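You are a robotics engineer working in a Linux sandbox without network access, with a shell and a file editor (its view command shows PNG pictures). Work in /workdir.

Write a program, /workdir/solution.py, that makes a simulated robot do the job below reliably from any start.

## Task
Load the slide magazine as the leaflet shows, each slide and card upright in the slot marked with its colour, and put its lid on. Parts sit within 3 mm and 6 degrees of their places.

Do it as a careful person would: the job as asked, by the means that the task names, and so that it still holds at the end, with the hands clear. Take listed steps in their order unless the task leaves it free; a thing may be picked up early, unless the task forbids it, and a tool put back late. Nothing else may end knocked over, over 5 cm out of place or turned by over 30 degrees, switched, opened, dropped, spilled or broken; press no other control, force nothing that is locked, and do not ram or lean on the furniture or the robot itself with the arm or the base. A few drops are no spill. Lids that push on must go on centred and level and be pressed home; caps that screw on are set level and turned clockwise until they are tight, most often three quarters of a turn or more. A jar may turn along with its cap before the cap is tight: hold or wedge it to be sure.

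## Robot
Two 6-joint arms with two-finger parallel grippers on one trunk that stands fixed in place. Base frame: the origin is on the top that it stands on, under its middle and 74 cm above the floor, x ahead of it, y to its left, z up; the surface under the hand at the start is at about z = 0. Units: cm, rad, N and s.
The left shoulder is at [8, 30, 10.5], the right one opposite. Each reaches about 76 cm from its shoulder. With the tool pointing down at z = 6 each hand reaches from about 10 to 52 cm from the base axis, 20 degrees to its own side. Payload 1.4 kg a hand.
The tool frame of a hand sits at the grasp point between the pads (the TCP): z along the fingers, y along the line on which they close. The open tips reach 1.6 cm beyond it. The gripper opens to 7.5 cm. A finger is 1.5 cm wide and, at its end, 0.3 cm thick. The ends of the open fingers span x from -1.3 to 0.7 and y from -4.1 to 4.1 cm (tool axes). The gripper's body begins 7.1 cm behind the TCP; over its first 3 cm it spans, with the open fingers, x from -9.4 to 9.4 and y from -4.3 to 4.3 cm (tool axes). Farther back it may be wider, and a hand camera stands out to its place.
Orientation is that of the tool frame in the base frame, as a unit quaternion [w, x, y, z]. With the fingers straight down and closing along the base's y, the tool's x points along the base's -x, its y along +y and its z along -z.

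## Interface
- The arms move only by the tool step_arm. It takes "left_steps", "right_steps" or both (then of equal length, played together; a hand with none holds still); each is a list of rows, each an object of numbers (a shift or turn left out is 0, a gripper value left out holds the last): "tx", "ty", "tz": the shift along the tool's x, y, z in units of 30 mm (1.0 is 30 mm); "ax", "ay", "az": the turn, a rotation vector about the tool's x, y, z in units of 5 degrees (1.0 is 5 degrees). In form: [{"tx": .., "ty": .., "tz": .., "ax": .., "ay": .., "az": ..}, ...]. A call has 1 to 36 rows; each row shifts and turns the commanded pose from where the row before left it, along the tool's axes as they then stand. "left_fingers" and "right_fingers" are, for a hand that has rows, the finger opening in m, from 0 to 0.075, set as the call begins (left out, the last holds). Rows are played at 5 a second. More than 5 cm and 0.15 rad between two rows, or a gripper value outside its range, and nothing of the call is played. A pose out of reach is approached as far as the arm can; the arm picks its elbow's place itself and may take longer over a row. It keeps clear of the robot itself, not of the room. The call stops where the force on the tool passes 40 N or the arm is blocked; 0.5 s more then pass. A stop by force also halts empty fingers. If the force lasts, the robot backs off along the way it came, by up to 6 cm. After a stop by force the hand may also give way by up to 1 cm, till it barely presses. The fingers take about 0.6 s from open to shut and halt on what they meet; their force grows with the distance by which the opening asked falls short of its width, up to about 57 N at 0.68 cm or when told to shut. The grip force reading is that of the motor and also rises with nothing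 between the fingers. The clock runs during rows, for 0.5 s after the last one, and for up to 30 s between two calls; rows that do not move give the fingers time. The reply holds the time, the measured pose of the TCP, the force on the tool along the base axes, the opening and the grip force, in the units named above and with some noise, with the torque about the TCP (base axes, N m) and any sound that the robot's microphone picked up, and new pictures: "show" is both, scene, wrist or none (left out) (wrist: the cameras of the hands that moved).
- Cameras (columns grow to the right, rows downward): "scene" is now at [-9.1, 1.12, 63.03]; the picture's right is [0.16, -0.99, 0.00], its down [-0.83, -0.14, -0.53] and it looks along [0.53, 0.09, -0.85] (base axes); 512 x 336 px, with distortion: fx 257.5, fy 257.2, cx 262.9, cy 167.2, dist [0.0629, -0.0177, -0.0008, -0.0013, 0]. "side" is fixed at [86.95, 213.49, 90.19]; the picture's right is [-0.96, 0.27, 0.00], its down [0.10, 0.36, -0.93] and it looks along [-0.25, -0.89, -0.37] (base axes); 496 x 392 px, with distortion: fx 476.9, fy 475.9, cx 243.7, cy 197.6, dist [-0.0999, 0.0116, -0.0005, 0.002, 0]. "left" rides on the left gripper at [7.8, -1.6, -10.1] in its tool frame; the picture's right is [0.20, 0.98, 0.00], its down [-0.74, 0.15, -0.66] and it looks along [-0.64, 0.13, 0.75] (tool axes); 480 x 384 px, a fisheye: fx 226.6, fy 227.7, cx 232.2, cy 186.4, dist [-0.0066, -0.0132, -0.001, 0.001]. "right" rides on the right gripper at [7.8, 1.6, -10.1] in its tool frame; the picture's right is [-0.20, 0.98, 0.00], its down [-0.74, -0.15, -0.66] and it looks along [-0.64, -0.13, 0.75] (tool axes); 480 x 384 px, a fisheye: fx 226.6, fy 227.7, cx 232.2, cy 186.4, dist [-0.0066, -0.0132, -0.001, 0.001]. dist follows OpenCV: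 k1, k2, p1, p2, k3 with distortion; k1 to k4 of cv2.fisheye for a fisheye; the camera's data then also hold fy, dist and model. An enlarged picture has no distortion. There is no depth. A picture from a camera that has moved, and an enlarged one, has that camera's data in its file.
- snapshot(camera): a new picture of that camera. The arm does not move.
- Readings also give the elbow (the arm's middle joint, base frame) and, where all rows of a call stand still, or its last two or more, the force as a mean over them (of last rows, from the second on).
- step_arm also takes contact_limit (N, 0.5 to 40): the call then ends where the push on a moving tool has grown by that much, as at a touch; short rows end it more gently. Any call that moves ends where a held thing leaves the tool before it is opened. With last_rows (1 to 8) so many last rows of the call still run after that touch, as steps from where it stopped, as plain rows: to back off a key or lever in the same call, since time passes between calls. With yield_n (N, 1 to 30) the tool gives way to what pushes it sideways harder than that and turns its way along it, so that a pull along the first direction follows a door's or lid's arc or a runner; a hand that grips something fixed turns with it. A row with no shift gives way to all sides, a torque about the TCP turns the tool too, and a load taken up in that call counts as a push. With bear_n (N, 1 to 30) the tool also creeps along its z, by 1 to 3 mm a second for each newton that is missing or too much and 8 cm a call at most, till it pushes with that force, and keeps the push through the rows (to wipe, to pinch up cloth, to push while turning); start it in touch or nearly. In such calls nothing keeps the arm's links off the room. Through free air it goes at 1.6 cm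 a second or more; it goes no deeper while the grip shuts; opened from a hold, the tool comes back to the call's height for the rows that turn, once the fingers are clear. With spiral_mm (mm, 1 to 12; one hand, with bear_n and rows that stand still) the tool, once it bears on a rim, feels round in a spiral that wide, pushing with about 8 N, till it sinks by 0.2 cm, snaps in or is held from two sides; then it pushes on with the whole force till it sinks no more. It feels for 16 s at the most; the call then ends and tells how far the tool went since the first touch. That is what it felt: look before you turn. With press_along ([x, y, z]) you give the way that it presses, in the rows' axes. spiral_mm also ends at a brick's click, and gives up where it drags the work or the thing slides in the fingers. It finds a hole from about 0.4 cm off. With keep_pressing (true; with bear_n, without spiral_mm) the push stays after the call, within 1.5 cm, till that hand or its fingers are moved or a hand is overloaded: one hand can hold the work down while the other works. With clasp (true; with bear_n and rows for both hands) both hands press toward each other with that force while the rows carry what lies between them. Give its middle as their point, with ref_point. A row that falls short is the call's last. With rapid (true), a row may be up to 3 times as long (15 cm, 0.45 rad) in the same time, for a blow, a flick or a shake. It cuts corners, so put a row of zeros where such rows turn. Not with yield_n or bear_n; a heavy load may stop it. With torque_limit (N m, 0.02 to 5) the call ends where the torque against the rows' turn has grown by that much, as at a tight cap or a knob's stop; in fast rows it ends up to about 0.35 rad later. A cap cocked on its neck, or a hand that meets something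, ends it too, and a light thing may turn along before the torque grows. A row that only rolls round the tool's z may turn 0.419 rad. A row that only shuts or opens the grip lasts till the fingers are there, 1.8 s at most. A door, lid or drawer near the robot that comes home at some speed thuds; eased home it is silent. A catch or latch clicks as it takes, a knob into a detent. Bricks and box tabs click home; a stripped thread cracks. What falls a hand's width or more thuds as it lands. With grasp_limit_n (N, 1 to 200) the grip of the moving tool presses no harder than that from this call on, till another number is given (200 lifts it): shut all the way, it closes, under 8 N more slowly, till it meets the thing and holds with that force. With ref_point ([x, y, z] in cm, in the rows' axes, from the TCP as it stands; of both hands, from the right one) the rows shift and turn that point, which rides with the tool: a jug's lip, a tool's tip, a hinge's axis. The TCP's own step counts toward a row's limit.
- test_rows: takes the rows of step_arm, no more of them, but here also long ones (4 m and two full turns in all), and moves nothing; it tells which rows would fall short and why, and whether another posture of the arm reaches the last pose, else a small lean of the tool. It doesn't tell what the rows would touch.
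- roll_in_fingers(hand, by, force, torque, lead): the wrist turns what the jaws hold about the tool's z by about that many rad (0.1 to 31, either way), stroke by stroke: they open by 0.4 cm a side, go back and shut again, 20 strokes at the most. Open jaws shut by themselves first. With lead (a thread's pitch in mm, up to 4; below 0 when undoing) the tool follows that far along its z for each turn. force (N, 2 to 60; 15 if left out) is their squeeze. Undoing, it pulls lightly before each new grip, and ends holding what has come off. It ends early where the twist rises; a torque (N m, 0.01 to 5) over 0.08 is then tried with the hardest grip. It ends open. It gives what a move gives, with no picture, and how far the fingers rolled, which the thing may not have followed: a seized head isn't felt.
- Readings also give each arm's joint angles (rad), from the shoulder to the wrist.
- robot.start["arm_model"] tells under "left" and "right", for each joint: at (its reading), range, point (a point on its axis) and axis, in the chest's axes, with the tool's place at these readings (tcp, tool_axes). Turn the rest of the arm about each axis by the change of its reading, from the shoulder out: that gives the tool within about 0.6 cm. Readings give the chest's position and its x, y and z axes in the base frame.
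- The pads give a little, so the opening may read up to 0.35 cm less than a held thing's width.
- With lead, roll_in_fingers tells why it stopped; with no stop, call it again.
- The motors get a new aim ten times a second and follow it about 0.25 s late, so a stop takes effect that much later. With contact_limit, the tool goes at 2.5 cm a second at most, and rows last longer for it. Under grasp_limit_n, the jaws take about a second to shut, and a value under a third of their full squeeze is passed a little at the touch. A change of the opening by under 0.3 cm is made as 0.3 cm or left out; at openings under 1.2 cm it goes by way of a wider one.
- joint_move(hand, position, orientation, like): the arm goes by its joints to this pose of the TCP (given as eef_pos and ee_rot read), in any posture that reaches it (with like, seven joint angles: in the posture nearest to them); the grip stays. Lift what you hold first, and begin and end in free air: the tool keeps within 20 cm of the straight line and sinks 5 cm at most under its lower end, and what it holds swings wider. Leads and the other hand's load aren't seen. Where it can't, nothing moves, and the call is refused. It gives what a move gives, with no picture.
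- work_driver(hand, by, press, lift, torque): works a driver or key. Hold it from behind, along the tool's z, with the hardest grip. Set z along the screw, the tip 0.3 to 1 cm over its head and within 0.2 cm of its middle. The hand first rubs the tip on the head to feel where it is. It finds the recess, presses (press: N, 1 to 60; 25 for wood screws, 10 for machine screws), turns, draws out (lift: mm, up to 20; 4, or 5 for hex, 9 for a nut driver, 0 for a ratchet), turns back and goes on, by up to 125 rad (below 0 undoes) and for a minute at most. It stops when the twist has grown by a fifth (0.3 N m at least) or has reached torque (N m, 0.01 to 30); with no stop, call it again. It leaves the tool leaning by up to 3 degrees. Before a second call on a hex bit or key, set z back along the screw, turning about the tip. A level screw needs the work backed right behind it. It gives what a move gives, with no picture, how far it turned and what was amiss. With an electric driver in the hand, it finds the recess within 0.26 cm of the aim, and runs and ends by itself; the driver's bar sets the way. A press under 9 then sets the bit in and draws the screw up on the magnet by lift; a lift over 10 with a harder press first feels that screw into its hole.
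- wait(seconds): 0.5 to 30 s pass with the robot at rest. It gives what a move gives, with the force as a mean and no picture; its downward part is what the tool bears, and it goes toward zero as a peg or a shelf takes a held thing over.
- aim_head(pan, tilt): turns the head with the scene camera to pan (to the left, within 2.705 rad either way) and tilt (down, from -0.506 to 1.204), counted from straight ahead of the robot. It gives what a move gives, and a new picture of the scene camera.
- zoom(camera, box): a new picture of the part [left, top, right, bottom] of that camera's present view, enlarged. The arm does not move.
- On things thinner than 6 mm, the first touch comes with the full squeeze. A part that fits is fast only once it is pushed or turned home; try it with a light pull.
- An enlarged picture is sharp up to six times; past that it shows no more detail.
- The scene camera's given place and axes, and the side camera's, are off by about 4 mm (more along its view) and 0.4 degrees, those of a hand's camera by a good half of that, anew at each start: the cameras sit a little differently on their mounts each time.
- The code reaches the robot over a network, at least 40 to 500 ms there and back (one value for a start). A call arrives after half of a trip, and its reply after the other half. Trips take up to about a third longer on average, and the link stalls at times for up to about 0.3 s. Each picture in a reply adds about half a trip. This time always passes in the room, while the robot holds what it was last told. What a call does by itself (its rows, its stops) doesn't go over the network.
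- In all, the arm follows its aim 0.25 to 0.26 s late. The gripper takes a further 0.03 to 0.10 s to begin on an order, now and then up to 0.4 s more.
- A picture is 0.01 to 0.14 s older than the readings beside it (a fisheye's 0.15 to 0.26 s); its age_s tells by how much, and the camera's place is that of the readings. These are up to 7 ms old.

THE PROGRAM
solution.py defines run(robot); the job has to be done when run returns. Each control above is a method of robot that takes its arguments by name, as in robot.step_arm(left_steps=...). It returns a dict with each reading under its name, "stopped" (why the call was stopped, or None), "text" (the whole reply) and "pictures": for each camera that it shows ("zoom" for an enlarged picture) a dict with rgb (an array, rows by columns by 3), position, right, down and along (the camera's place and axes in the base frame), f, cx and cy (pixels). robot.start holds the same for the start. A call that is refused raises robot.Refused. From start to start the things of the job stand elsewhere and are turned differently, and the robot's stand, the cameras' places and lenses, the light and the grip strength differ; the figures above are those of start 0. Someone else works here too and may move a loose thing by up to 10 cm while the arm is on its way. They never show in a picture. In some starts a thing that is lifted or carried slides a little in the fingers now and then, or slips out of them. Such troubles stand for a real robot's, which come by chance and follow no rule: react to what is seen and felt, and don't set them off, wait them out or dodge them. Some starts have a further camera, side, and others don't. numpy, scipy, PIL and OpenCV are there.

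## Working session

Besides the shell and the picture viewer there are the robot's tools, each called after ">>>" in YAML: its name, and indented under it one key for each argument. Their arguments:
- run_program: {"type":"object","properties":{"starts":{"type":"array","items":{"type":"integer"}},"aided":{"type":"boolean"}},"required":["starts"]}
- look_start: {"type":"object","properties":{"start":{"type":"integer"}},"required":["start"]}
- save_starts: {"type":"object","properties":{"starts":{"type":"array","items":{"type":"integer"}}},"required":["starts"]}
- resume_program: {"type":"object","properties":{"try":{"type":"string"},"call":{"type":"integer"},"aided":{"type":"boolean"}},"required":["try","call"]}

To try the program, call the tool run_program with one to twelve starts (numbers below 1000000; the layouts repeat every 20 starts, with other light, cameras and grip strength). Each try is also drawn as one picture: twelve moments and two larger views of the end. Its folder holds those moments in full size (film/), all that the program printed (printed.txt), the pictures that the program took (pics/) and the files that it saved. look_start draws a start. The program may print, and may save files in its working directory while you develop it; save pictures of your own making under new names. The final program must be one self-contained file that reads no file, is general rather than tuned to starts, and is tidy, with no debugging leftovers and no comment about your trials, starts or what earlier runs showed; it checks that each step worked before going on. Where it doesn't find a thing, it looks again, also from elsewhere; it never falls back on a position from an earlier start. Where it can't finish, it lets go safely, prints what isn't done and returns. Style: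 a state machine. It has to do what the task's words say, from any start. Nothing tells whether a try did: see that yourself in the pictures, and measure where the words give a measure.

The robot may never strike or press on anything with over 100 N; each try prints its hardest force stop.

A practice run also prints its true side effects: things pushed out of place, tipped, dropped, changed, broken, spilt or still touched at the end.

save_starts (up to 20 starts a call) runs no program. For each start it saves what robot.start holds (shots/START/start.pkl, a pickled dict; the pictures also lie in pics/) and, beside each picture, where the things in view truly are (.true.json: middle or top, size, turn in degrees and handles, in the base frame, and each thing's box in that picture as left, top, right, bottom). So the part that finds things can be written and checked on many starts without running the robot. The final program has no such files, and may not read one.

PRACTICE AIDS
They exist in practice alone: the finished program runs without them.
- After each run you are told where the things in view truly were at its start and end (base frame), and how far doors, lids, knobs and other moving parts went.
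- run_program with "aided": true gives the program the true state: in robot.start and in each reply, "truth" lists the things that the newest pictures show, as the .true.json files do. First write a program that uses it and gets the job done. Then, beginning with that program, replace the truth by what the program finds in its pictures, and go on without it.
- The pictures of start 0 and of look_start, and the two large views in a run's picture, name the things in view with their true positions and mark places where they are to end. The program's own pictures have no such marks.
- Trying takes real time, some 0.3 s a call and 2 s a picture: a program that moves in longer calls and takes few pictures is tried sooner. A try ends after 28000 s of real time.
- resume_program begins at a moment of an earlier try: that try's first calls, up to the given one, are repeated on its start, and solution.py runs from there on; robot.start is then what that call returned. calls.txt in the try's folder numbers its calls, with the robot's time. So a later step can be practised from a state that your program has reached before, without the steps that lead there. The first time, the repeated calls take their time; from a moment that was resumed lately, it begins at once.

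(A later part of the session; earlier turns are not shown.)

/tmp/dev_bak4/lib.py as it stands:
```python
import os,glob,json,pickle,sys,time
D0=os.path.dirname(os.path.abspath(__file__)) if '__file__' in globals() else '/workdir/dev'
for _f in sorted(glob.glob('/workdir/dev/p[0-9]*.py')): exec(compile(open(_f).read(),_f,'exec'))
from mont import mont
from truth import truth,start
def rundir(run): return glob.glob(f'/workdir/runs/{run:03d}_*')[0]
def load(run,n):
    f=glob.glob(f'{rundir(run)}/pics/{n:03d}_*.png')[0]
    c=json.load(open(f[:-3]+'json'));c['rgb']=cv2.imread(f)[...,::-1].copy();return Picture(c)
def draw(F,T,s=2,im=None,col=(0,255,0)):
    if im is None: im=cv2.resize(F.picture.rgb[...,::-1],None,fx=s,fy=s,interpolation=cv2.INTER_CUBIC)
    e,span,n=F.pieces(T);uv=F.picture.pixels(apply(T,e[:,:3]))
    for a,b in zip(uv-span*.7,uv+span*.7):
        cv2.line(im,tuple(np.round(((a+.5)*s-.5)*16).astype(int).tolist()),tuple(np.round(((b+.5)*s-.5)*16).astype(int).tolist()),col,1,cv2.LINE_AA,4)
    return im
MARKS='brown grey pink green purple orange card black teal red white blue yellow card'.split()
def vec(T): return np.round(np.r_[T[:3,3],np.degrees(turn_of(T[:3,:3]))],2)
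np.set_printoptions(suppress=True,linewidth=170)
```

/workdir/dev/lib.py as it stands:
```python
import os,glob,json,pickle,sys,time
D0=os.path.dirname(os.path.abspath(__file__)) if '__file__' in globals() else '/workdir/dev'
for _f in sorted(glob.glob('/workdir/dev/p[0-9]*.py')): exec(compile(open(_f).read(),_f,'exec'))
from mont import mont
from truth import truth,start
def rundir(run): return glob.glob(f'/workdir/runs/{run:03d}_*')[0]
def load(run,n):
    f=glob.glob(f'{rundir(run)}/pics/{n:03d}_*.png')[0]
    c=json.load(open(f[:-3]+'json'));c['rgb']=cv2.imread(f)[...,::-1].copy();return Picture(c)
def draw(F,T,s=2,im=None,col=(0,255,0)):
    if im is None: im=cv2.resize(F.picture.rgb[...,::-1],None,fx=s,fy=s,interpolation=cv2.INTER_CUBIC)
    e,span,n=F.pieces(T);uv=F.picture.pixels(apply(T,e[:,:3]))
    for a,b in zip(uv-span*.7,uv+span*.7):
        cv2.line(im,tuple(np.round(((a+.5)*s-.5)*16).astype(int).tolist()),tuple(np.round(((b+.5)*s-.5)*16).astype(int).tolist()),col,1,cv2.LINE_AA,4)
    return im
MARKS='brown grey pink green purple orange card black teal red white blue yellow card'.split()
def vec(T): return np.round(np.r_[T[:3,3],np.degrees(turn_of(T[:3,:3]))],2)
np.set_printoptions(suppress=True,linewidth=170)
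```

```bash
cd /workdir/dev; sed -n '/^\[183 /,/^\[222 /p' /workdir/runs/024_start1317/log.txt | grep -v -E "route|nudge|magazine|SEARCH| lid " | cut -c1-200; python3 fv.py 24:1317 3 1.1 165 168r 168 201 204r 204
```

```text
[183 340s]   #161   orange   s=0.82 c=0.87 n=20 d=[ 0.01 -0.01 -0.01  0.11 -0.01 -0.01] sd=[0.07 0.06 0.05] x2=0
[183 340s]   #162 W orange   s=0.86 c=0.86 n=21 d=[ 0.02 -0.02 -0.05 -0.25 -0.4  -0.03] sd=[0.17 0.21 0.6 ] x2=0
[183 340s] CHOOSE right orange op=0.83 off=[ 0.01 -0.01 -0.    0.12 -0.   -0.  ] DONE
[183 340s] APPROACH right card op=0.83 grip=[ -0.08   0.     3.   180.     0.     0.  ] cost=1.04 q=[ 1.23  0.11  1.96  1.07  1.58 -1.36]
[185 347s]   #163   rack     s=0.67 c=0.81 n=113 d=[ 0.05  0.12  0.   -0.02 -0.11  0.14] sd=[0.13 0.14 0.06] x2=1
[185 347s]   #164 W rack     s=0.67 c=0.81 n=113 d=[ 0.05  0.12 -0.   -0.04 -0.09  0.16] sd=[1.21 1.21 0.06] x2=0
[185 347s]   #165   card     s=0.65 c=0.66 n=30 d=[-0.32 -0.2   0.01  4.28 -0.    0.05] sd=[0.25 0.07 0.04] x2=11
[186 352s] GRASP right card op=2.45
[187 352s]   #166   rack     s=0.50 c=0.63 n=84 d=[-0.06 -0.03 -0.01 -0.1   0.01 -0.15] sd=[0.11 0.11 0.06] x2=1
[187 352s]   #167 W rack     s=0.49 c=0.63 n=86 d=[-0.06 -0.04 -0.01 -0.13 -0.01 -0.22] sd=[1.2  1.21 0.06] x2=0
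[187 352s]   #168   card     s=0.34 c=0.63 n=30 d=[-0.    0.07  0.   -0.41 -0.   -0.06] sd=[0.07 0.05 0.04] x2=3
[187 352s] PRINT Trouble: the card isn't where it was
[187 352s] RECOVER right card op=2.45
[191 362s]   #171   rack     s=0.74 c=0.89 n=321 d=[-0.12 -0.5  -0.2  -0.13  0.33 -0.2 ] sd=[0.15 0.24 0.15] x2=7
[191 362s]   #172 W rack     s=0.74 c=0.89 n=321 d=[-0.16 -0.49 -0.17 -0.15  0.3  -0.2 ] sd=[1.21 1.22 0.15] x2=2
[192 362s]   #173   rack     s=0.65 c=0.82 n=225 d=[ 0.16  0.   -0.12 -0.08  0.07  0.25] sd=[0.15 0.13 0.13] x2=3
[192 362s]   #174 W rack     s=0.65 c=0.82 n=225 d=[ 0.16 -0.   -0.1  -0.1   0.06  0.27] sd=[1.21 1.21 0.13] x2=1
[193 362s] CHOOSE right card op=2.45
[193 362s] APPROACH right card op=2.45 grip=[  0.08  -0.     3.     0.   180.     0.  ] cost=1.02 q=[0.92 0.02 2.06 1.   1.56 1.47]
[195 373s]   #177   rack     s=0.46 c=0.60 n=129 d=[-0.02 -0.04  0.01 -0.06  0.05 -0.18] sd=[0.14 0.15 0.06] x2=0
[195 373s]   #178 W rack     s=0.46 c=0.60 n=129 d=[-0.01 -0.04  0.02 -0.03  0.05 -0.19] sd=[1.21 1.21 0.06] x2=0
[195 373s]   #179   card     s=0.38 c=0.56 n=32 d=[-0.01  0.06 -0.01 -0.22  0.   -0.02] sd=[0.08 0.05 0.05] x2=2
[195 373s] PRINT Trouble: the card isn't where it was
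[195 373s] RECOVER right card op=2.45
[198 380s]   #182   rack     s=0.76 c=0.89 n=321 d=[ 0.01 -0.02 -0.01 -0.    0.    0.05] sd=[0.07 0.04 0.06] x2=0
[198 380s]   #183 W rack     s=0.76 c=0.89 n=321 d=[ 0.01 -0.02 -0.01 -0.01 -0.    0.05] sd=[1.2  1.2  0.06] x2=0
[199 380s]   #184   rack     s=0.66 c=0.81 n=225 d=[ 0.03  0.02 -0.04 -0.01  0.08  0.21] sd=[0.08 0.07 0.08] x2=1
[199 380s]   #185 W rack     s=0.66 c=0.81 n=226 d=[ 0.03  0.02 -0.04 -0.02  0.09  0.22] sd=[1.2  1.2  0.08] x2=1
[200 380s] CHOOSE right card op=2.45
[200 380s] APPROACH right card op=2.45 grip=[ -0.08   0.     3.   180.     0.     0.  ] cost=1.51 q=[ 1.25  0.04  2.04  0.99  1.59 -1.35]
[202 392s]   #188   rack     s=0.62 c=0.69 n=110 d=[-0.   -0.08 -0.02 -0.14 -0.06 -0.07] sd=[0.13 0.13 0.06] x2=1
[202 392s]   #189 W rack     s=0.62 c=0.69 n=111 d=[ 0.   -0.08 -0.01 -0.11 -0.08 -0.11] sd=[1.21 1.21 0.06] x2=0
[202 392s]   #190   card     s=0.52 c=0.49 n=29 d=[ 0.   -0.04  0.    0.29 -0.01  0.03] sd=[0.07 0.05 0.04] x2=1
[203 396s] GRASP right card op=2.45
[204 396s]   #191   rack     s=0.50 c=0.61 n=87 d=[ 0.   -0.    0.02 -0.02 -0.02 -0.24] sd=[0.1  0.11 0.05] x2=0
[204 396s]   #192 W rack     s=0.50 c=0.61 n=87 d=[ 0.   -0.01  0.02 -0.01 -0.02 -0.28] sd=[1.2  1.2  0.05] x2=0
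[204 396s]   #193   card     s=0.40 c=0.53 n=29 d=[-0.01 -0.01  0.    0.   -0.01 -0.07] sd=[0.06 0.04 0.04] x2=0
[204 396s] PRINT Trouble: the card isn't where it was
[204 396s] RECOVER right card op=2.45
[208 406s]   #196   rack     s=0.76 c=0.89 n=321 d=[ 0.01 -0.01 -0.01  0.01 -0.02  0.03] sd=[0.06 0.04 0.05] x2=0
[208 406s]   #197 W rack     s=0.76 c=0.89 n=321 d=[ 0.01 -0.01 -0.01  0.01 -0.01  0.03] sd=[1.2  1.2  0.05] x2=0
[209 406s]   #198   rack     s=0.66 c=0.80 n=226 d=[ 0.02  0.05 -0.02 -0.01  0.08  0.3 ] sd=[0.08 0.07 0.07] x2=2
[209 406s]   #199 W rack     s=0.66 c=0.80 n=226 d=[ 0.02  0.05 -0.02 -0.    0.09  0.32] sd=[1.2  1.2  0.07] x2=0
[210 406s] CHOOSE right card op=2.45
[210 406s] APPROACH right card op=2.45 grip=[  0.08  -0.     3.     0.   180.     0.  ] cost=1.52 q=[0.92 0.01 2.06 0.99 1.55 1.46]
[212 417s]   #202   rack     s=0.47 c=0.56 n=139 d=[-0.06 -0.02  0.   -0.08  0.05 -0.07] sd=[0.13 0.13 0.06] x2=0
[212 417s]   #203 W rack     s=0.47 c=0.56 n=139 d=[-0.07 -0.02  0.01 -0.05  0.04 -0.09] sd=[1.21 1.21 0.06] x2=0
[212 417s]   #204   card     s=0.26 c=0.57 n=36 d=[-0.01  0.02 -0.   -0.02 -0.01 -0.06] sd=[0.07 0.04 0.05] x2=0
[212 417s] PRINT Trouble: the card isn't where it was
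[212 417s] RECOVER right card op=2.45
[215 424s]   #207   rack     s=0.76 c=0.89 n=321 d=[ 0.   -0.01 -0.01  0.03 -0.02  0.01] sd=[0.05 0.03 0.04] x2=0
[215 424s]   #208 W rack     s=0.76 c=0.89 n=321 d=[ 0.   -0.01 -0.01  0.02 -0.02  0.01] sd=[1.2  1.2  0.04] x2=0
[216 424s]   #209   rack     s=0.66 c=0.81 n=226 d=[ 0.03  0.01 -0.02  0.    0.08  0.18] sd=[0.07 0.07 0.06] x2=1
[216 424s]   #210 W rack     s=0.66 c=0.81 n=226 d=[ 0.03  0.01 -0.02  0.    0.08  0.19] sd=[1.2  1.2  0.06] x2=0
[217 424s] CHOOSE right card op=2.45
[217 424s] APPROACH right card op=2.45 grip=[ -0.08   0.     3.   180.     0.     0.  ] cost=2.01 q=[ 1.25  0.03  2.04  0.99  1.6  -1.35]
[219 437s]   #213   rack     s=0.62 c=0.69 n=108 d=[ 0.03 -0.05  0.01 -0.   -0.05 -0.06] sd=[0.12 0.13 0.06] x2=0
[219 437s]   #214 W rack     s=0.62 c=0.69 n=108 d=[ 0.03 -0.05  0.01  0.02 -0.05 -0.06] sd=[1.21 1.21 0.06] x2=0
[219 437s]   #215   card     s=0.54 c=0.57 n=29 d=[-0.02 -0.01  0.    0.06 -0.02 -0.  ] sd=[0.06 0.04 0.04] x2=0
[220 440s] GRASP right card op=2.45
[221 440s]   #216   rack     s=0.52 c=0.60 n=88 d=[ 0.04 -0.03 -0.02 -0.02 -0.06 -0.27] sd=[0.1  0.11 0.05] x2=1
[221 440s]   #217 W rack     s=0.52 c=0.60 n=88 d=[ 0.04 -0.04 -0.02  0.01 -0.05 -0.3 ] sd=[1.2  1.2  0.05] x2=0
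[221 440s]   #218   card     s=0.46 c=0.54 n=29 d=[ 0.   -0.06  0.    0.16  0.01  0.08] sd=[0.05 0.04 0.04] x2=2
[224 447s]   #219   card     s=0.67 c=0.88 n=22 d=[ 0.32 -0.   -0.09 -0.22  0.16  0.11] sd=[0.11 0.03 0.1 ] x2=11
[224 447s]   #220 W card     s=0.67 c=0.88 n=22 d=[ 0.32 -0.   -0.11 -0.21  0.17  0.12] sd=[0.41 0.03 0.36] x2=1
[224 447s] CARRY right card op=0.26 off=[-11.76 -12.85   6.4    2.7    4.08 107.66]
[226 453s]   #221   card     s=0.72 c=0.91 n=22 d=[0.02 0.01 0.   0.02 0.07 0.03] sd=[0.05 0.03 0.09] x2=1
[226 453s]   #222 W card     s=0.74 c=0.92 n=21 d=[ 0.08 -0.    0.16  0.01  0.29 -0.02] sd=[0.39 0.03 0.36] x2=0
[227 453s] ALIGN right card op=0.26 off=[-0.1  -0.6   6.56 -0.05 -0.1   0.23]
[229 457s]   #225   card     s=0.72 c=0.85 n=22 d=[0.01 0.01 0.01 0.02 0.07 0.02] sd=[0.04 0.03 0.07] x2=0
[229 457s]   #226 W card     s=0.73 c=0.85 n=21 d=[ 0.03  0.    0.06  0.01  0.19 -0.  ] sd=[0.39 0.03 0.36] x2=0
[231 460s] INSERT right card op=0.26 off=[-0.08  0.07  2.46  0.52  1.95 -0.2 ]
[232 462s]     dip 0.60 [-0.17  0.09  2.46  0.52  1.95 -0.2 ] -> [ 0.12  0.01  1.78  0.05 -0.49 -0.24] [ 0 44  4 -4 -2  0] lag [ -3 -10   9   6   5  17] [-3 10  5  8  6  6] [-17  10] [-0.6, 0.4, 1.6]
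[235 467s]   #229   card     s=0.70 c=0.80 n=14 d=[0.01 0.   0.   0.   0.03 0.02] sd=[0.04 0.03 0.07] x2=0
[235 467s]   #230 W card     s=0.71 c=0.79 n=15 d=[ 0.04 -0.    0.03 -0.   -0.29 -0.  ] sd=[0.39 0.03 0.36] x2=0
[236 467s] RELEASE right card op=0.26 off=[-0.1   0.01  1.05 -0.11 -0.12 -0.29]
[238 472s] INSPECT right card op=0.92 off=[0. 0. 0. 0. 0. 0.]
[241 473s]   #235   card     s=0.62 c=0.78 n=28 d=[-0.03 -0.01  0.01 -0.06 -0.06  0.13] sd=[0.07 0.06 0.05] x2=0
[241 473s]   #236 W card     s=0.70 c=0.80 n=28 d=[-0.02 -0.02  0.1   0.17 -0.56 -0.04] sd=[0.17 0.21 0.6 ] x2=0
[241 473s] CHOOSE right card op=0.92 off=[-0.02 -0.02  0.1   0.16 -0.56 -0.03] DONE
[241 473s] APPROACH right black op=0.92 grip=[  0.     0.34   3.03 119.27 119.27 -15.7 ] cost=4.13 q=[-0.33  0.23  1.79  1.12  1.83  1.54]
[243 481s]   #237   rack     s=0.66 c=0.87 n=112 d=[-0.03 -0.39 -0.05 -0.19 -0.11  0.23] sd=[0.15 0.15 0.08] x2=9
[243 481s]   #238 W rack     s=0.69 c=0.89 n=112 d=[-0.03 -0.45 -0.11 -0.14  0.01  0.04] sd=[1.21 1.21 0.08] x2=3
[243 481s]   #239   black    s=0.91 c=0.57 n=24 d=[-0.02 -0.   -0.01 -0.23 -0.01  0.02] sd=[0.25 0.08 0.05] x2=0
[244 486s] GRASP right black op=6.99
[245 486s]   #240   rack     s=0.79 c=0.80 n=59 d=[-0.02 -0.03 -0.03 -0.11 -0.12 -0.  ] sd=[0.11 0.11 0.07] x2=1
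[245 486s]   #241 W rack     s=0.79 c=0.80 n=59 d=[-0.02 -0.03 -0.02 -0.11 -0.12 -0.  ] sd=[1.2  1.21 0.07] x2=1
[245 486s]   #242   black    s=0.84 c=0.60 n=24 d=[-0.01  0.02 -0.02 -0.39  0.04  0.01] sd=[0.05 0.06 0.04] x2=1
[248 493s]   #243   black    s=0.79 c=0.61 n=25 d=[-0.02  0.03 -0.07 -0.58  0.12  0.  ] sd=[0.03 0.11 0.1 ] x2=2
[248 493s]   #244 W black    s=0.79 c=0.61 n=24 d=[-0.02  0.04 -0.07 -0.66  0.12  0.01] sd=[0.03 0.41 0.36] x2=0
[248 493s] CARRY right black op=4.91 off=[  0.53 -26.07   6.14  -0.61   1.55 -57.74]
[250 498s]   #245   black    s=0.89 c=0.77 n=24 d=[-0.01  0.01  0.   -0.06  0.03  0.  ] sd=[0.03 0.04 0.04] x2=0
[250 498s]   #246 W black    s=0.90 c=0.77 n=24 d=[-0.    0.02  0.01 -0.16  0.03  0.01] sd=[0.03 0.4  0.35] x2=0
[251 498s] ALIGN right black op=4.91 off=[-0.05  0.63  6.62 -0.01  0.04 -0.6 ]
[253 502s]   #249   black    s=0.88 c=0.81 n=24 d=[-0.    0.   -0.01 -0.08  0.01  0.01] sd=[0.03 0.04 0.04] x2=0
[253 502s]   #250 W black    s=0.88 c=0.81 n=24 d=[-0.    0.   -0.01 -0.15  0.01  0.01] sd=[0.03 0.4  0.35] x2=0
[256 507s] INSERT right black op=4.91 off=[ 0.06 -0.    2.44 -0.43 -1.95 -0.09]
[257 509s]     dip 0.58 [ 0.15 -0.02  2.44 -0.43 -1.95 -0.09] -> [-0.09  0.01  1.71  0.06  0.62 -0.11] [-3 49  3 -6 -1 -2] lag [-5 -9  8 13 -4  7] [-1  3  5 10 -2  9] [-18   8] [-0.7, -0.2, 0.1]
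[260 513s]   #253   black    s=0.86 c=0.82 n=19 d=[-0.01  0.   -0.01  0.01  0.02  0.02] sd=[0.03 0.03 0.03] x2=0
[260 513s]   #254 W black    s=0.86 c=0.80 n=19 d=[-0.01 -0.   -0.02  0.56  0.    0.01] sd=[0.03 0.4  0.35] x2=0
[261 513s] RELEASE right black op=4.91 off=[-0.03 -0.06  1.02  0.01  0.79 -0.56]
[263 518s] INSPECT right black op=5.63 off=[0. 0. 0. 0. 0. 0.]
[266 519s]   #259   black    s=0.80 c=0.80 n=21 d=[-0.02  0.02 -0.03 -0.59 -0.06  0.08] sd=[0.07 0.06 0.04] x2=1
[266 519s]   #260 W black    s=0.82 c=0.81 n=21 d=[-0.04 -0.01 -0.06 -0.4   0.24  0.03] sd=[0.17 0.21 0.6 ] x2=0
[266 519s] CHOOSE right black op=5.63 off=[-0.02  0.02 -0.01 -0.58 -0.06  0.06] DONE
[266 519s] APPROACH right teal op=5.63 grip=[  0.08  -0.     3.     0.   180.     0.  ] cost=2.61 q=[-0.17  0.57  1.29  1.29  1.57  0.12]
[268 526s]   #261   rack     s=0.77 c=0.87 n=202 d=[ 0.05  0.01  0.01 -0.09 -0.1  -0.1 ] sd=[0.14 0.15 0.08] x2=0
[268 526s]   #262 W rack     s=0.77 c=0.87 n=202 d=[ 0.05  0.    0.01 -0.09 -0.08 -0.11] sd=[1.21 1.21 0.08] x2=0
[268 526s]   #263   teal     s=0.85 c=0.53 n=26 d=[-0.02  0.01  0.   -0.07  0.02  0.03] sd=[0.25 0.07 0.05] x2=0
[269 530s] GRASP right teal op=2.33
[270 530s]   #264   rack     s=0.73 c=0.82 n=104 d=[-0.01 -0.02 -0.03 -0.11  0.04 -0.12] sd=[0.11 0.11 0.06] x2=0
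[270 530s]   #265 W rack     s=0.74 c=0.82 n=104 d=[-0.01 -0.02 -0.03 -0.11  0.04 -0.13] sd=[1.2  1.2  0.06] x2=0
[270 530s]   #266   teal     s=0.82 c=0.50 n=25 d=[-0.    0.01 -0.01 -0.1   0.06 -0.01] sd=[0.06 0.05 0.04] x2=0
[273 537s]   #267   teal     s=0.88 c=0.67 n=19 d=[-0.   -0.    0.01  0.13 -0.16 -0.02] sd=[0.11 0.03 0.09] x2=0
[273 537s]   #268 W teal     s=0.88 c=0.67 n=19 d=[-0.03  0.    0.07  0.11 -0.26 -0.06] sd=[0.41 0.03 0.36] x2=0
[273 537s] CARRY right teal op=0.22 off=[  8.36 -26.79   5.95  -0.13  -0.48 -57.45]
[275 541s]   #269   teal     s=0.85 c=0.75 n=19 d=[ 0.    0.   -0.   -0.09  0.02 -0.04] sd=[0.05 0.03 0.08] x2=0
[275 541s]   #270 W teal     s=0.85 c=0.75 n=19 d=[ 0.01 -0.   -0.03 -0.09  0.09 -0.03] sd=[0.39 0.03 0.36] x2=0
[276 541s] ALIGN right teal op=0.22 off=[ 0.12  0.44  6.53  0.17 -0.09 -0.36]
[278 545s]   #273   teal     s=0.85 c=0.74 n=19 d=[ 0.    0.01 -0.   -0.06 -0.01  0.01] sd=[0.04 0.03 0.08] x2=0
[278 545s]   #274 W teal     s=0.84 c=0.74 n=19 d=[ 0.01  0.   -0.04 -0.05  0.03  0.02] sd=[0.39 0.03 0.36] x2=0
[280 548s] INSERT right teal op=0.22 off=[ 0.24 -0.    2.44 -0.24 -2.08  0.32]
[281 550s]     dip 0.58 [ 0.33 -0.01  2.45 -0.24 -2.08  0.32] -> [-0.12  0.01  1.77  0.06  0.8   0.33] [-2 46  4  1 -1 -2] lag [ -4 -12  11   9   6  18] [-2  5  7  2  7  9] [-20   7] [-0.8, -0.5, 0.3]
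[284 555s]   #277   teal     s=0.78 c=0.77 n=12 d=[ 0.    0.01 -0.    0.01  0.01 -0.01] sd=[0.04 0.03 0.08] x2=0
[284 555s]   #278 W teal     s=0.76 c=0.77 n=12 d=[-0.    0.01 -0.04  0.03  0.31  0.  ] sd=[0.39 0.03 0.36] x2=0
[285 555s] RELEASE right teal op=0.22 off=[ 0.11 -0.02  1.07  0.1   0.71  0.22]
[287 559s] INSPECT right teal op=0.83 off=[0. 0. 0. 0. 0. 0.]
[290 561s]   #283   teal     s=0.70 c=0.82 n=20 d=[ 0.06  0.04 -0.01 -0.8   0.32 -0.18] sd=[0.07 0.06 0.05] x2=2
[290 561s]   #284 W teal     s=0.82 c=0.87 n=21 d=[ 0.1   0.07 -0.09  0.44  0.1  -0.21] sd=[0.17 0.21 0.6 ] x2=1
[290 561s] CHOOSE right teal op=0.83 off=[ 0.11  0.07 -0.1   0.41  0.03 -0.14] DONE
[290 561s] APPROACH right red op=0.83 grip=[  0.08  -0.     3.     0.   180.     0.  ] cost=1.07 q=[1.05 0.32 1.64 1.17 1.56 1.6 ]
[292 567s]   #285   rack     s=0.70 c=0.75 n=169 d=[ 0.    0.12  0.02  0.26  0.2  -0.03] sd=[0.14 0.14 0.06] x2=2
[292 567s]   #286 W rack     s=0.70 c=0.76 n=170 d=[ 0.    0.12  0.    0.24  0.29 -0.04] sd=[1.21 1.21 0.06] x2=2
[292 567s]   #287   red      s=0.80 c=0.83 n=30 d=[-0.06 -0.01 -0.   -0.51 -0.07  0.07] sd=[0.25 0.07 0.05] x2=0
[293 571s] GRASP right red op=2.45
[294 571s]   #288   rack     s=0.68 c=0.75 n=68 d=[-0.01  0.02 -0.01  0.16  0.01  0.13] sd=[0.1  0.1  0.05] x2=1
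[294 571s]   #289 W rack     s=0.69 c=0.75 n=68 d=[-0.03  0.03  0.    0.21  0.05  0.1 ] sd=[1.2  1.2  0.05] x2=1
[294 571s]   #290   red      s=0.75 c=0.60 n=27 d=[ 0.   -0.02  0.    0.2  -0.04  0.07] sd=[0.07 0.05 0.05] x2=0
[297 578s]   #291   red      s=0.83 c=0.85 n=18 d=[ 0.02 -0.01  0.01 -0.15 -0.1  -0.02] sd=[0.11 0.03 0.09] x2=0
[297 578s]   #292 W red      s=0.82 c=0.85 n=18 d=[ 0.   -0.    0.09 -0.06  0.42 -0.02] sd=[0.41 0.03 0.36] x2=0
[297 578s] CARRY right red op=0.22 off=[ 16.94  16.51   6.5   -0.73   0.21 -71.99]
[299 583s]   #293   red      s=0.90 c=0.84 n=18 d=[ 0.01  0.    0.01 -0.02  0.06 -0.04] sd=[0.05 0.03 0.08] x2=0
[299 583s]   #294 W red      s=0.91 c=0.84 n=18 d=[ 0.    0.    0.01 -0.02  0.09 -0.03] sd=[0.39 0.03 0.36] x2=0
[300 583s] ALIGN right red op=0.22 off=[ 0.1   0.76  6.54  0.4  -0.29 -0.2 ]
[302 587s]   #297   red      s=0.85 c=0.78 n=18 d=[ 0.    0.01 -0.    0.01  0.06  0.05] sd=[0.04 0.03 0.08] x2=0
[302 587s]   #298 W red      s=0.85 c=0.78 n=18 d=[ 0.01  0.   -0.02  0.01  0.13  0.06] sd=[0.39 0.03 0.36] x2=0
[304 590s] INSERT right red op=0.22 off=[ 0.2   0.01  2.5  -0.21 -2.22  0.11]
< truncated lines 148-168 >
....    0.02  0.01 -0.24  0.03  0.07] sd=[0.03 0.39 0.36] x2=0
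[327 635s] ALIGN right white op=4.91 off=[-0.01 -0.61  6.63 -0.82  0.18 -0.49]
[329 640s]   #321   white    s=0.77 c=0.74 n=15 d=[ 0.    0.01  0.   -0.01 -0.01  0.02] sd=[0.03 0.04 0.05] x2=0
[329 640s]   #322 W white    s=0.76 c=0.75 n=15 d=[ 0.01  0.03  0.01  0.36 -0.01  0.03] sd=[0.03 0.39 0.35] x2=0
[330 640s] INSERT right white op=4.91 off=[-0.2  -0.01  2.52 -1.16  2.18  0.34]
[331 644s]     dip 0.66 [-0.3  -0.06  2.52 -1.16  2.18  0.34] -> [ 0.02  0.14  1.86  0.09 -0.34  0.46] [-2 47  5 -4  0 -4] lag [  4  -9  20 -16  13   3] [ 5 10  5 -4  6  7] [-17   9] [-1.9, 0.4, 1.5]
[334 649s]   #325   white    s=0.82 c=0.76 n=11 d=[ 0.01  0.01 -0.   -0.04  0.01  0.02] sd=[0.03 0.03 0.05] x2=0
[334 649s]   #326 W white    s=0.92 c=0.83 n=13 d=[  0.    -1.16  -0.06 -24.35  -0.     0.01] sd=[0.03 0.39 0.35] x2=24
[336 653s] ALIGN right white op=4.91 off=[ -0.06  -0.93   3.33 -24.49   0.4   -0.41]
[338 657s]   #329   white    s=0.91 c=0.86 n=17 d=[ 0.    0.04  0.05  0.19 -0.    0.03] sd=[0.03 0.04 0.39] x2=1
[338 657s]   #330 W white    s=0.92 c=0.86 n=17 d=[ 0.    0.04  0.12  0.25 -0.    0.04] sd=[0.03 0.39 0.53] x2=0
[344 666s] INSERT right white op=4.91 off=[-0.21 -0.75  1.87 -3.18  1.79 -0.32]
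[350 681s]   #333   white    s=0.27 c=0.88 n=13 d=[ 0.    0.02  0.01 -0.05 -0.   -0.01] sd=[0.03 0.03 0.34] x2=1
[350 681s]   #334 W white    s=0.65 c=0.90 n=11 d=[ 0.    0.15  0.03  0.16  0.   -0.02] sd=[0.03 0.39 0.49] x2=0
[352 684s] ALIGN right white op=4.91 off=[-0.29  0.61  3.7   1.66  0.42 -0.24]
[354 686s]   #337   white    s=0.85 c=0.88 n=17 d=[ 0.    0.01  0.04  0.39  0.   -0.03] sd=[0.03 0.05 0.58] x2=0
[354 686s]   #338 W white    s=0.85 c=0.82 n=16 d=[ 0.   -0.02  1.32 -0.22  0.01 -0.03] sd=[0.03 0.39 0.68] x2=4
[358 692s] INSERT right white op=4.91 off=[-0.08 -0.17  2.21 -1.41  1.55 -0.45]
[359 694s]     dip 0.35 [-0.15 -0.23  2.22 -1.41  1.55 -0.45] -> [-0.02 -0.09  1.96 -0.45  0.43 -0.4 ] [-1 24  2 -1  0 -2] lag [  5  -7   9  -8 -14   6] [ 5 12  7 -7 -5  8] [-15  11] [0.3, 0.0, 1.4]
[363 701s]   #341   white    s=0.74 c=0.87 n=18 d=[-0.    0.    0.76 -0.   -0.01 -0.02] sd=[0.03 0.03 0.58] x2=2
[363 701s]   #342 W white    s=0.76 c=0.87 n=20 d=[-0.    0.    0.77  0.09 -0.   -0.01] sd=[0.03 0.39 0.67] x2=1
[365 705s] ALIGN right white op=4.91 off=[ 0.02  0.13  3.63  0.15  0.43 -0.39]
[367 707s]   #345   white    s=0.76 c=0.84 n=21 d=[ 0.   -0.    0.    0.06  0.    0.01] sd=[0.03 0.03 0.12] x2=0
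[367 707s]   #346 W white    s=0.79 c=0.84 n=21 d=[ 0.   -0.    0.1   0.13  0.    0.01] sd=[0.03 0.39 0.37] x2=0
[372 714s] INSERT right white op=4.91 off=[-0.06 -0.04  2.41 -0.97  1.78  0.42]
[373 716s]     dip 0.55 [-0.14 -0.08  2.41 -0.97  1.78  0.42] -> [0.03 0.   1.91 0.13 0.23 0.29] [-2 38  2 -8 -4 -1] lag [ 21  -8   9 -40   1  15] [ 7 14  7  0  5  8] [-16  13] [-0.4, -0.8, 0.5]
[376 720s]   #349   white    s=0.74 c=0.86 n=17 d=[-0.   -0.02  0.02 -0.02 -0.    0.  ] sd=[0.03 0.03 0.12] x2=0
[376 720s]   #350 W white    s=0.74 c=0.85 n=17 d=[ 0.   -0.02  0.03 -0.17  0.    0.01] sd=[0.03 0.39 0.37] x2=0
[377 720s] RELEASE right white op=4.91 off=[-0.07 -0.03  1.15  0.69 -0.7  -0.59]
[379 726s] INSPECT right white op=5.63 off=[0. 0. 0. 0. 0. 0.]
[382 728s]   #355   white    s=0.90 c=0.69 n=13 d=[ 0.01  0.01 -0.01 -0.32 -0.09 -0.16] sd=[0.07 0.06 0.05] x2=0
[382 728s]   #356 W white    s=0.89 c=0.69 n=13 d=[ 0.03  0.01 -0.03 -0.08 -0.62 -0.03] sd=[0.17 0.21 0.6 ] x2=0
[382 728s] CHOOSE right white op=5.63 off=[ 0.    0.01 -0.01 -0.31 -0.07 -0.12] DONE
[382 728s] APPROACH right blue op=5.63 grip=[ -0.6    0.     3.16   0.   155.    -0.  ] cost=1.50 q=[-0.33  0.6   1.3   0.81  1.56 -0.03]
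[384 740s]   #357   rack     s=0.67 c=0.87 n=169 d=[ 0.07  0.05 -0.03 -0.16  0.12 -0.34] sd=[0.13 0.14 0.07] x2=2
[384 740s]   #358 W rack     s=0.67 c=0.87 n=169 d=[ 0.08  0.05 -0.04 -0.14  0.11 -0.35] sd=[1.21 1.21 0.07] x2=1
[384 740s]   #359   blue     s=0.82 c=0.60 n=29 d=[-0.01  0.01  0.   -0.05 -0.07  0.06] sd=[0.25 0.07 0.05] x2=0
[385 744s] GRASP right blue op=2.48
[386 744s]   #360   rack     s=0.71 c=0.86 n=105 d=[-0.07  0.24 -0.04 -0.23  0.09  0.24] sd=[0.11 0.11 0.06] x2=7
[386 744s]   #361 W rack     s=0.71 c=0.86 n=105 d=[-0.09  0.24 -0.02 -0.23  0.11  0.22] sd=[1.2  1.2  0.06] x2=1
[386 744s]   #362   blue     s=0.82 c=0.58 n=27 d=[-0.    0.04  0.   -0.32 -0.08  0.17] sd=[0.08 0.05 0.05] x2=1
[390 753s]   #363   blue     s=0.92 c=0.61 n=25 d=[-0.03 -0.   -0.01 -0.1   0.21  0.02] sd=[0.11 0.03 0.09] x2=0
[390 753s]   #364 W blue     s=0.92 c=0.61 n=25 d=[-0.03 -0.   -0.02 -0.1   0.27  0.03] sd=[0.42 0.03 0.36] x2=0
[390 753s] CARRY right blue op=0.2 off=[ 21.48  -2.24   8.39  -0.09  -0.19 -27.57]
[392 756s]   #365   blue     s=0.88 c=0.59 n=25 d=[-0.   -0.    0.   -0.07 -0.01 -0.01] sd=[0.06 0.03 0.06] x2=0
[392 756s]   #366 W blue     s=0.88 c=0.59 n=25 d=[-0.01  0.    0.02 -0.06 -0.08 -0.01] sd=[0.41 0.03 0.36] x2=0
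[392 756s] SET_DOWN right blue op=0.2 off=[ 0.1  -0.39  8.15  0.1   0.13 -0.13]
[399 772s]   #367   blue     s=0.88 c=0.51 n=25 d=[-0.01  0.    0.   -0.01  0.11 -0.01] sd=[0.05 0.03 0.06] x2=0
[399 772s]   #368 W blue     s=0.88 c=0.51 n=25 d=[-0.    0.   -0.03 -0.02 -0.35 -0.  ] sd=[0.41 0.03 0.36] x2=0
[401 778s] GRASP right blue op=1.0
[402 778s]   #369   blue     s=0.85 c=0.38 n=32 d=[-0.18 -0.04 -0.02 -0.32  0.13 -0.3 ] sd=[0.19 0.31 0.06] x2=1
[402 778s]   #370 W blue     s=0.85 c=0.38 n=32 d=[-0.24 -0.03  0.02 -0.33  0.06 -0.44] sd=[1.22 1.24 0.06] x2=0
[406 784s]   #371   blue     s=0.92 c=0.61 n=19 d=[-0.01 -0.01  0.02 -0.1   0.62  0.  ] sd=[0.11 0.03 0.09] x2=1
[406 784s]   #372 W blue     s=0.93 c=0.61 n=19 d=[-0.02 -0.    0.06 -0.1   0.6  -0.01] sd=[0.41 0.03 0.36] x2=0
[406 784s] CARRY right blue op=0.22 off=[ -7.74 -29.72   6.31   0.73   1.15 -31.15]
[408 789s]   #373   blue     s=0.87 c=0.72 n=19 d=[-0.01 -0.    0.01  0.03  0.15 -0.01] sd=[0.05 0.03 0.08] x2=0
[408 789s]   #374 W blue     s=0.87 c=0.72 n=19 d=[-0.02  0.    0.03  0.02  0.19 -0.01] sd=[0.39 0.03 0.36] x2=0
[409 789s] ALIGN right blue op=0.22 off=[-0.1   0.5   6.55 -0.13  0.36  0.27]
[411 794s]   #377   blue     s=0.84 c=0.72 n=19 d=[-0.    0.    0.    0.01  0.04  0.03] sd=[0.04 0.03 0.08] x2=0
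[411 794s]   #378 W blue     s=0.84 c=0.72 n=19 d=[-0.01  0.    0.01  0.    0.04  0.02] sd=[0.39 0.03 0.36] x2=0
[412 794s] INSERT right blue op=0.22 off=[ 0.21  0.03  2.43  0.04 -2.19  0.26]
[413 798s]     dip 0.57 [ 0.31  0.03  2.44  0.04 -2.19  0.26] -> [-0.04 -0.03  1.7  -0.07  0.55  0.23] [-3 47  5 -3  0 -2] lag [ -7 -19  23 -14 -11  -9] [-1  9  7 -6 -6 -2] [-16  13] [-1.3, 0.1, 0.6]
[415 800s]   #381   blue     s=0.79 c=0.78 n=12 d=[-0.    0.    0.    0.03  0.01  0.02] sd=[0.04 0.03 0.08] x2=0
[415 800s]   #382 W blue     s=0.80 c=0.78 n=12 d=[-0.01  0.    0.01  0.04  0.14  0.01] sd=[0.39 0.03 0.36] x2=0
[416 800s] RELEASE right blue op=0.22 off=[ 0.11  0.01  1.12 -0.01  0.1   0.14]
[418 805s] INSPECT right blue op=0.83 off=[0. 0. 0. 0. 0. 0.]
[421 806s]   #387   blue     s=0.78 c=0.79 n=21 d=[ 0.07 -0.   -0.01  0.29  0.47  0.04] sd=[0.07 0.06 0.05] x2=1
[421 806s]   #388 W blue     s=0.80 c=0.79 n=21 d=[ 0.05  0.01 -0.    0.56  0.83 -0.02] sd=[0.17 0.21 0.6 ] x2=0
[421 806s] CHOOSE right blue op=0.83 off=[ 0.05 -0.01 -0.    0.28  0.39  0.05] DONE
[421 806s] APPROACH right yellow op=0.83 grip=[ -0.06   0.     3.06   0.   175.    -0.  ] cost=2.49 q=[-0.32  0.64  1.21  1.21  1.57 -0.03]
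[423 813s]   #389   rack     s=0.57 c=0.73 n=144 d=[ 0.03 -0.22 -0.01 -0.12  0.02  0.01] sd=[0.14 0.14 0.07] x2=3
[423 813s]   #390 W rack     s=0.57 c=0.73 n=144 d=[ 0.04 -0.22 -0.02 -0.09  0.03  0.02] sd=[1.21 1.21 0.07] x2=0
[423 813s]   #391   yellow   s=0.89 c=0.61 n=25 d=[-0.01  0.    0.01 -0.03 -0.05  0.08] sd=[0.26 0.07 0.05] x2=0
[424 817s] GRASP right yellow op=2.45
[425 817s]   #392   rack     s=0.52 c=0.72 n=86 d=[ 0.04 -0.11  0.02 -0.11 -0.02 -0.42] sd=[0.11 0.11 0.06] x2=2
[425 817s]   #393 W rack     s=0.49 c=0.76 n=87 d=[ 0.38 -0.18  0.01 -0.06  0.   -0.05] sd=[1.2  1.2  0.06] x2=0
[425 817s]   #394   yellow   s=0.82 c=0.63 n=27 d=[ 0.07  0.02  0.02 -0.04  0.03  0.16] sd=[0.07 0.05 0.05] x2=2
[428 824s]   #395   yellow   s=0.85 c=0.87 n=19 d=[-0.07 -0.01  0.02  0.08  0.64  0.12] sd=[0.11 0.03 0.09] x2=1
[428 824s]   #396 W yellow   s=0.85 c=0.87 n=19 d=[-0.12 -0.    0.11  0.07  0.48  0.08] sd=[0.41 0.03 0.36] x2=0
[428 824s] CARRY right yellow op=0.22 off=[  5.2  -37.12   6.28  -0.07   0.26 -57.68]
[430 830s]   #397   yellow   s=0.85 c=0.89 n=19 d=[-0.01 -0.01  0.01  0.01  0.04  0.01] sd=[0.05 0.03 0.08] x2=0
[430 830s]   #398 W yellow   s=0.85 c=0.89 n=19 d=[-0.05  0.    0.08 -0.   -0.11 -0.01] sd=[0.4  0.03 0.36] x2=0
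[431 830s] ALIGN right yellow op=0.22 off=[ 0.06  0.46  6.56  0.05 -0.44 -0.6 ]
[433 834s]   #401   yellow   s=0.80 c=0.85 n=19 d=[-0.   -0.    0.01  0.06  0.02  0.04] sd=[0.05 0.03 0.07] x2=0
[433 834s]   #402 W yellow   s=0.80 c=0.84 n=19 d=[-0.04  0.    0.08  0.06 -0.14  0.03] sd=[0.4  0.03 0.36] x2=0
[436 838s] INSERT right yellow op=0.22 off=[ 0.21  0.01  2.44  0.33 -2.04  0.3 ]
[437 840s]     dip 0.58 [ 0.3   0.03  2.44  0.33 -2.04  0.3 ] -> [-0.09  0.    1.69  0.19  0.88  0.38] [-2 50  4 -2 -2 -3] lag [ 0 -8  9 15 -6 -8] [ 2  6  5  6 -4 -1] [-16  12] [-1.5, -0.1, 0.9]
[439 842s]   #405   yellow   s=0.67 c=0.81 n=12 d=[-0.01 -0.01  0.01  0.03 -0.02  0.03] sd=[0.04 0.03 0.07] x2=0
[439 842s]   #406 W yellow   s=0.69 c=0.81 n=12 d=[-0.05  0.   -0.03  0.03 -0.23  0.01] sd=[0.4  0.03 0.36] x2=0
[440 842s] RELEASE right yellow op=0.22 off=[ 0.07 -0.01  1.17  0.26 -0.08  0.34]
[442 847s] INSPECT right yellow op=0.83 off=[0. 0. 0. 0. 0. 0.]
[445 848s]   #411   yellow   s=0.83 c=0.86 n=21 d=[ 0.01 -0.   -0.01  0.44  0.12 -0.11] sd=[0.07 0.06 0.05] x2=0
[445 848s]   #412 W yellow   s=0.84 c=0.86 n=21 d=[ 0.02 -0.   -0.04  0.59  0.16 -0.09] sd=[0.17 0.21 0.6 ] x2=0
[445 848s] CHOOSE right yellow op=0.83 off=[ 0.01 -0.01 -0.    0.42  0.09 -0.08] DONE
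[445 848s] APPROACH right card op=0.83 grip=[ -0.97   0.     3.09   0.   140.    -0.  ] cost=1.75 q=[-0.32  0.69  1.25  0.51  1.55 -0.02]
[447 859s]   #413   rack     s=0.78 c=0.74 n=78 d=[ 0.12 -0.05 -0.   -0.19 -0.08  0.15] sd=[0.14 0.14 0.08] x2=1
[447 859s]   #414 W rack     s=0.78 c=0.74 n=78 d=[ 0.14 -0.05 -0.   -0.14 -0.03  0.2 ] sd=[1.21 1.21 0.08] x2=0
[447 859s]   #415   card     s=0.75 c=0.74 n=28 d=[ 0.    0.02 -0.01 -0.25  0.01  0.06] sd=[0.26 0.08 0.05] x2=0
[448 863s] GRASP right card op=2.45
[449 863s]   #416   rack     s=0.73 c=0.63 n=60 d=[-0.07 -0.03 -0.03 -0.13  0.16 -0.13] sd=[0.11 0.11 0.06] x2=1
[449 863s]   #417 W rack     s=0.73 c=0.63 n=60 d=[-0.15 -0.02 -0.02 -0.17  0.07 -0.15] sd=[1.2  1.2  0.06] x2=1
[449 863s]   #418   card     s=0.82 c=0.70 n=25 d=[-0.   -0.    0.02 -0.25 -0.08  0.03] sd=[0.11 0.06 0.05] x2=0
[453 871s]   #419   card     s=0.86 c=0.83 n=18 d=[-0.08 -0.   -0.03  0.1   0.29  0.2 ] sd=[0.11 0.03 0.1 ] x2=1
[453 871s]   #420 W card     s=0.86 c=0.83 n=18 d=[-0.12  0.    0.    0.12 -0.05  0.17] sd=[0.42 0.03 0.36] x2=0
[453 871s] CARRY right card op=0.26 off=[ 28.57  -6.13   8.49  -0.59  -0.23 -27.12]
[455 875s]   #421   card     s=0.79 c=0.81 n=18 d=[-0.01 -0.    0.   -0.03  0.02 -0.01] sd=[0.06 0.03 0.05] x2=0
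[455 875s]   #422 W card     s=0.81 c=0.81 n=18 d=[ 0.01 -0.    0.03 -0.01 -0.62 -0.01] sd=[0.41 0.03 0.35] x2=0
[455 875s] SET_DOWN right card op=0.26 off=[-0.06 -0.46  7.95  0.46  0.19 -0.2 ]
[462 888s]   #423   card     s=0.70 c=0.79 n=18 d=[-0.    0.   -0.    0.01 -0.02 -0.07] sd=[0.05 0.03 0.05] x2=0
[462 888s]   #424 W card     s=0.75 c=0.79 n=18 d=[-0.04  0.   -0.02  0.03  0.43 -0.08] sd=[0.41 0.03 0.35] x2=0
[464 895s] GRASP right card op=0.92
[465 895s]   #425   card     s=0.84 c=0.86 n=26 d=[-0.    0.21  0.01 -6.14  0.   -1.56] sd=[0.19 0.31 0.06] x2=2
[465 895s]   #426 W card     s=0.83 c=0.86 n=26 d=[-0.04  0.21 -0.01 -6.09 -0.05 -1.69] sd=[1.21 1.24 0.06] x2=2
[471 905s]   #427   card     s=0.89 c=0.89 n=22 d=[-0.04 -0.02  0.04 -0.05  0.28  0.06] sd=[0.11 0.03 0.09] x2=1
[471 905s]   #428 W card     s=0.91 c=0.89 n=23 d=[-0.1  -0.01  0.15 -0.07  0.04  0.01] sd=[0.41 0.03 0.36] x2=0
[471 905s] CARRY right card op=0.26 off=[ -7.64 -31.47   6.46  -5.59   2.14 -32.1 ]
[473 910s]   #429   card     s=0.69 c=0.90 n=22 d=[-0.01 -0.    0.01  0.03 -0.02  0.02] sd=[0.05 0.03 0.07] x2=0
[473 910s]   #430 W card     s=0.72 c=0.90 n=22 d=[-0.04 -0.    0.07  0.07 -0.17 -0.  ] sd=[0.4  0.03 0.36] x2=0
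[474 910s] ALIGN right card op=0.26 off=[-0.    0.35  6.59 -0.08 -0.21 -0.28]
[476 915s]   #433   card     s=0.72 c=0.87 n=22 d=[-0.01 -0.    0.01  0.05  0.01  0.04] sd=[0.04 0.03 0.06] x2=0
[476 915s]   #434 W card     s=0.75 c=0.87 n=23 d=[-0.05  0.01  0.1   0.08 -0.16  0.01] sd=[0.4  0.03 0.36] x2=0
[479 919s] INSERT right card op=0.26 off=[ 0.15  0.    2.55  0.46 -2.46  0.04]
[480 921s]     dip 0.68 [ 0.26  0.02  2.55  0.46 -2.46  0.04] -> [-0.09 -0.03  1.76  0.16  0.5   0.04] [-2 52  4 -3 -2 -2] lag [  1 -15   8   5  -6  -4] [ 3 10  4  8 -4 -2] [-17  11] [-1.8, 1.0, 0.8]
[483 926s]   #437   card     s=0.66 c=0.79 n=14 d=[-0.   -0.    0.01  0.   -0.02  0.01] sd=[0.04 0.03 0.06] x2=0
[483 926s]   #438 W card     s=0.70 c=0.78 n=16 d=[-0.05  0.    0.09  0.03 -0.06 -0.02] sd=[0.4  0.03 0.35] x2=0
[484 926s] RELEASE right card op=0.26 off=[ 0.08 -0.02  1.09  0.22 -0.11  0.4 ]
[486 930s] INSPECT right card op=0.92 off=[0. 0. 0. 0. 0. 0.]
[489 932s]   #443   card     s=0.59 c=0.79 n=29 d=[ 0.   -0.02  0.    0.32  0.07  0.05] sd=[0.07 0.06 0.05] x2=0
[489 932s]   #444 W card     s=0.60 c=0.79 n=29 d=[-0.03 -0.01  0.    0.32  0.47  0.  ] sd=[0.17 0.21 0.6 ] x2=0
[489 932s] CHOOSE right card op=0.92 off=[ 0.   -0.01  0.    0.31  0.05  0.04] DONE
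[501 961s]     dip 0.67 [ 0.01 -0.74  0.44 -1.91 -0.1   0.11] -> [ 0.   -0.57  0.17 -1.96 -0.14  0.11] [  1  15   2 -16   1   0] lag [-10   6  17 -45 -10  -2] [-5 16  7  6 -7 -2] [-19  11] [-1.4, 0.9,
[502 962s]     dip 0.57 [ 0.   -0.57  0.17 -1.96 -0.14  0.11] -> [-0.02 -0.35  0.1  -1.72 -0.21  0.12] [  2   9   1 -14   2   0] lag [-5 16  7  6 -7 -2] [-6 19  7 18 -8 -2] [-19  11] [-1.3, 1.9, 2.0]
[503 964s]     dip 0.50 [-0.02 -0.35  0.1  -1.72 -0.21  0.12] -> [-0.08 -0.16  0.08 -1.5  -0.23  0.21] [  2   7   0 -10   1   0] lag [-6 19  7 18 -8 -2] [-6 19  7 15 -6 -2] [-19  11] [-2.4, 1.4, 1.4]
[504 965s]     dip 0.48 [-0.08 -0.16  0.08 -1.5  -0.23  0.21] -> [-0.08  0.06  0.09 -1.2  -0.21  0.22] [  0   7   0 -12   0   0] lag [-6 19  7 15 -6 -2] [-4 18  7 16 -5 -2] [-19  11] [-2.4, 2.0, 1.4]
[505 966s]     dip 0.49 [-0.08  0.06  0.09 -1.2  -0.21  0.22] -> [-0.12  0.14  0.04 -1.17 -0.26  0.24] [ 2  5 -1 -4  2  0] lag [-4 18  7 16 -5 -2] [-6 20  8  9 -7 -2] [-19  11] [-2.2, 1.4, 1.6]
[523 996s]     dip 0.58 [-0.26  0.01  1.84  0.44  1.88  0.23] -> [ 0.15 -0.09  0.99 -0.37 -1.35  0.21] [ 0 56  4 -2  0  0] lag [-4 -9  7 12 -3 -5] [-3 -2  3  8 -3 -5] [-19  11] [-0.2, 0.1, -0.3]
[538 1019s] TRUTH None
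[538 1019s] END cpu 271.30857782000004
```

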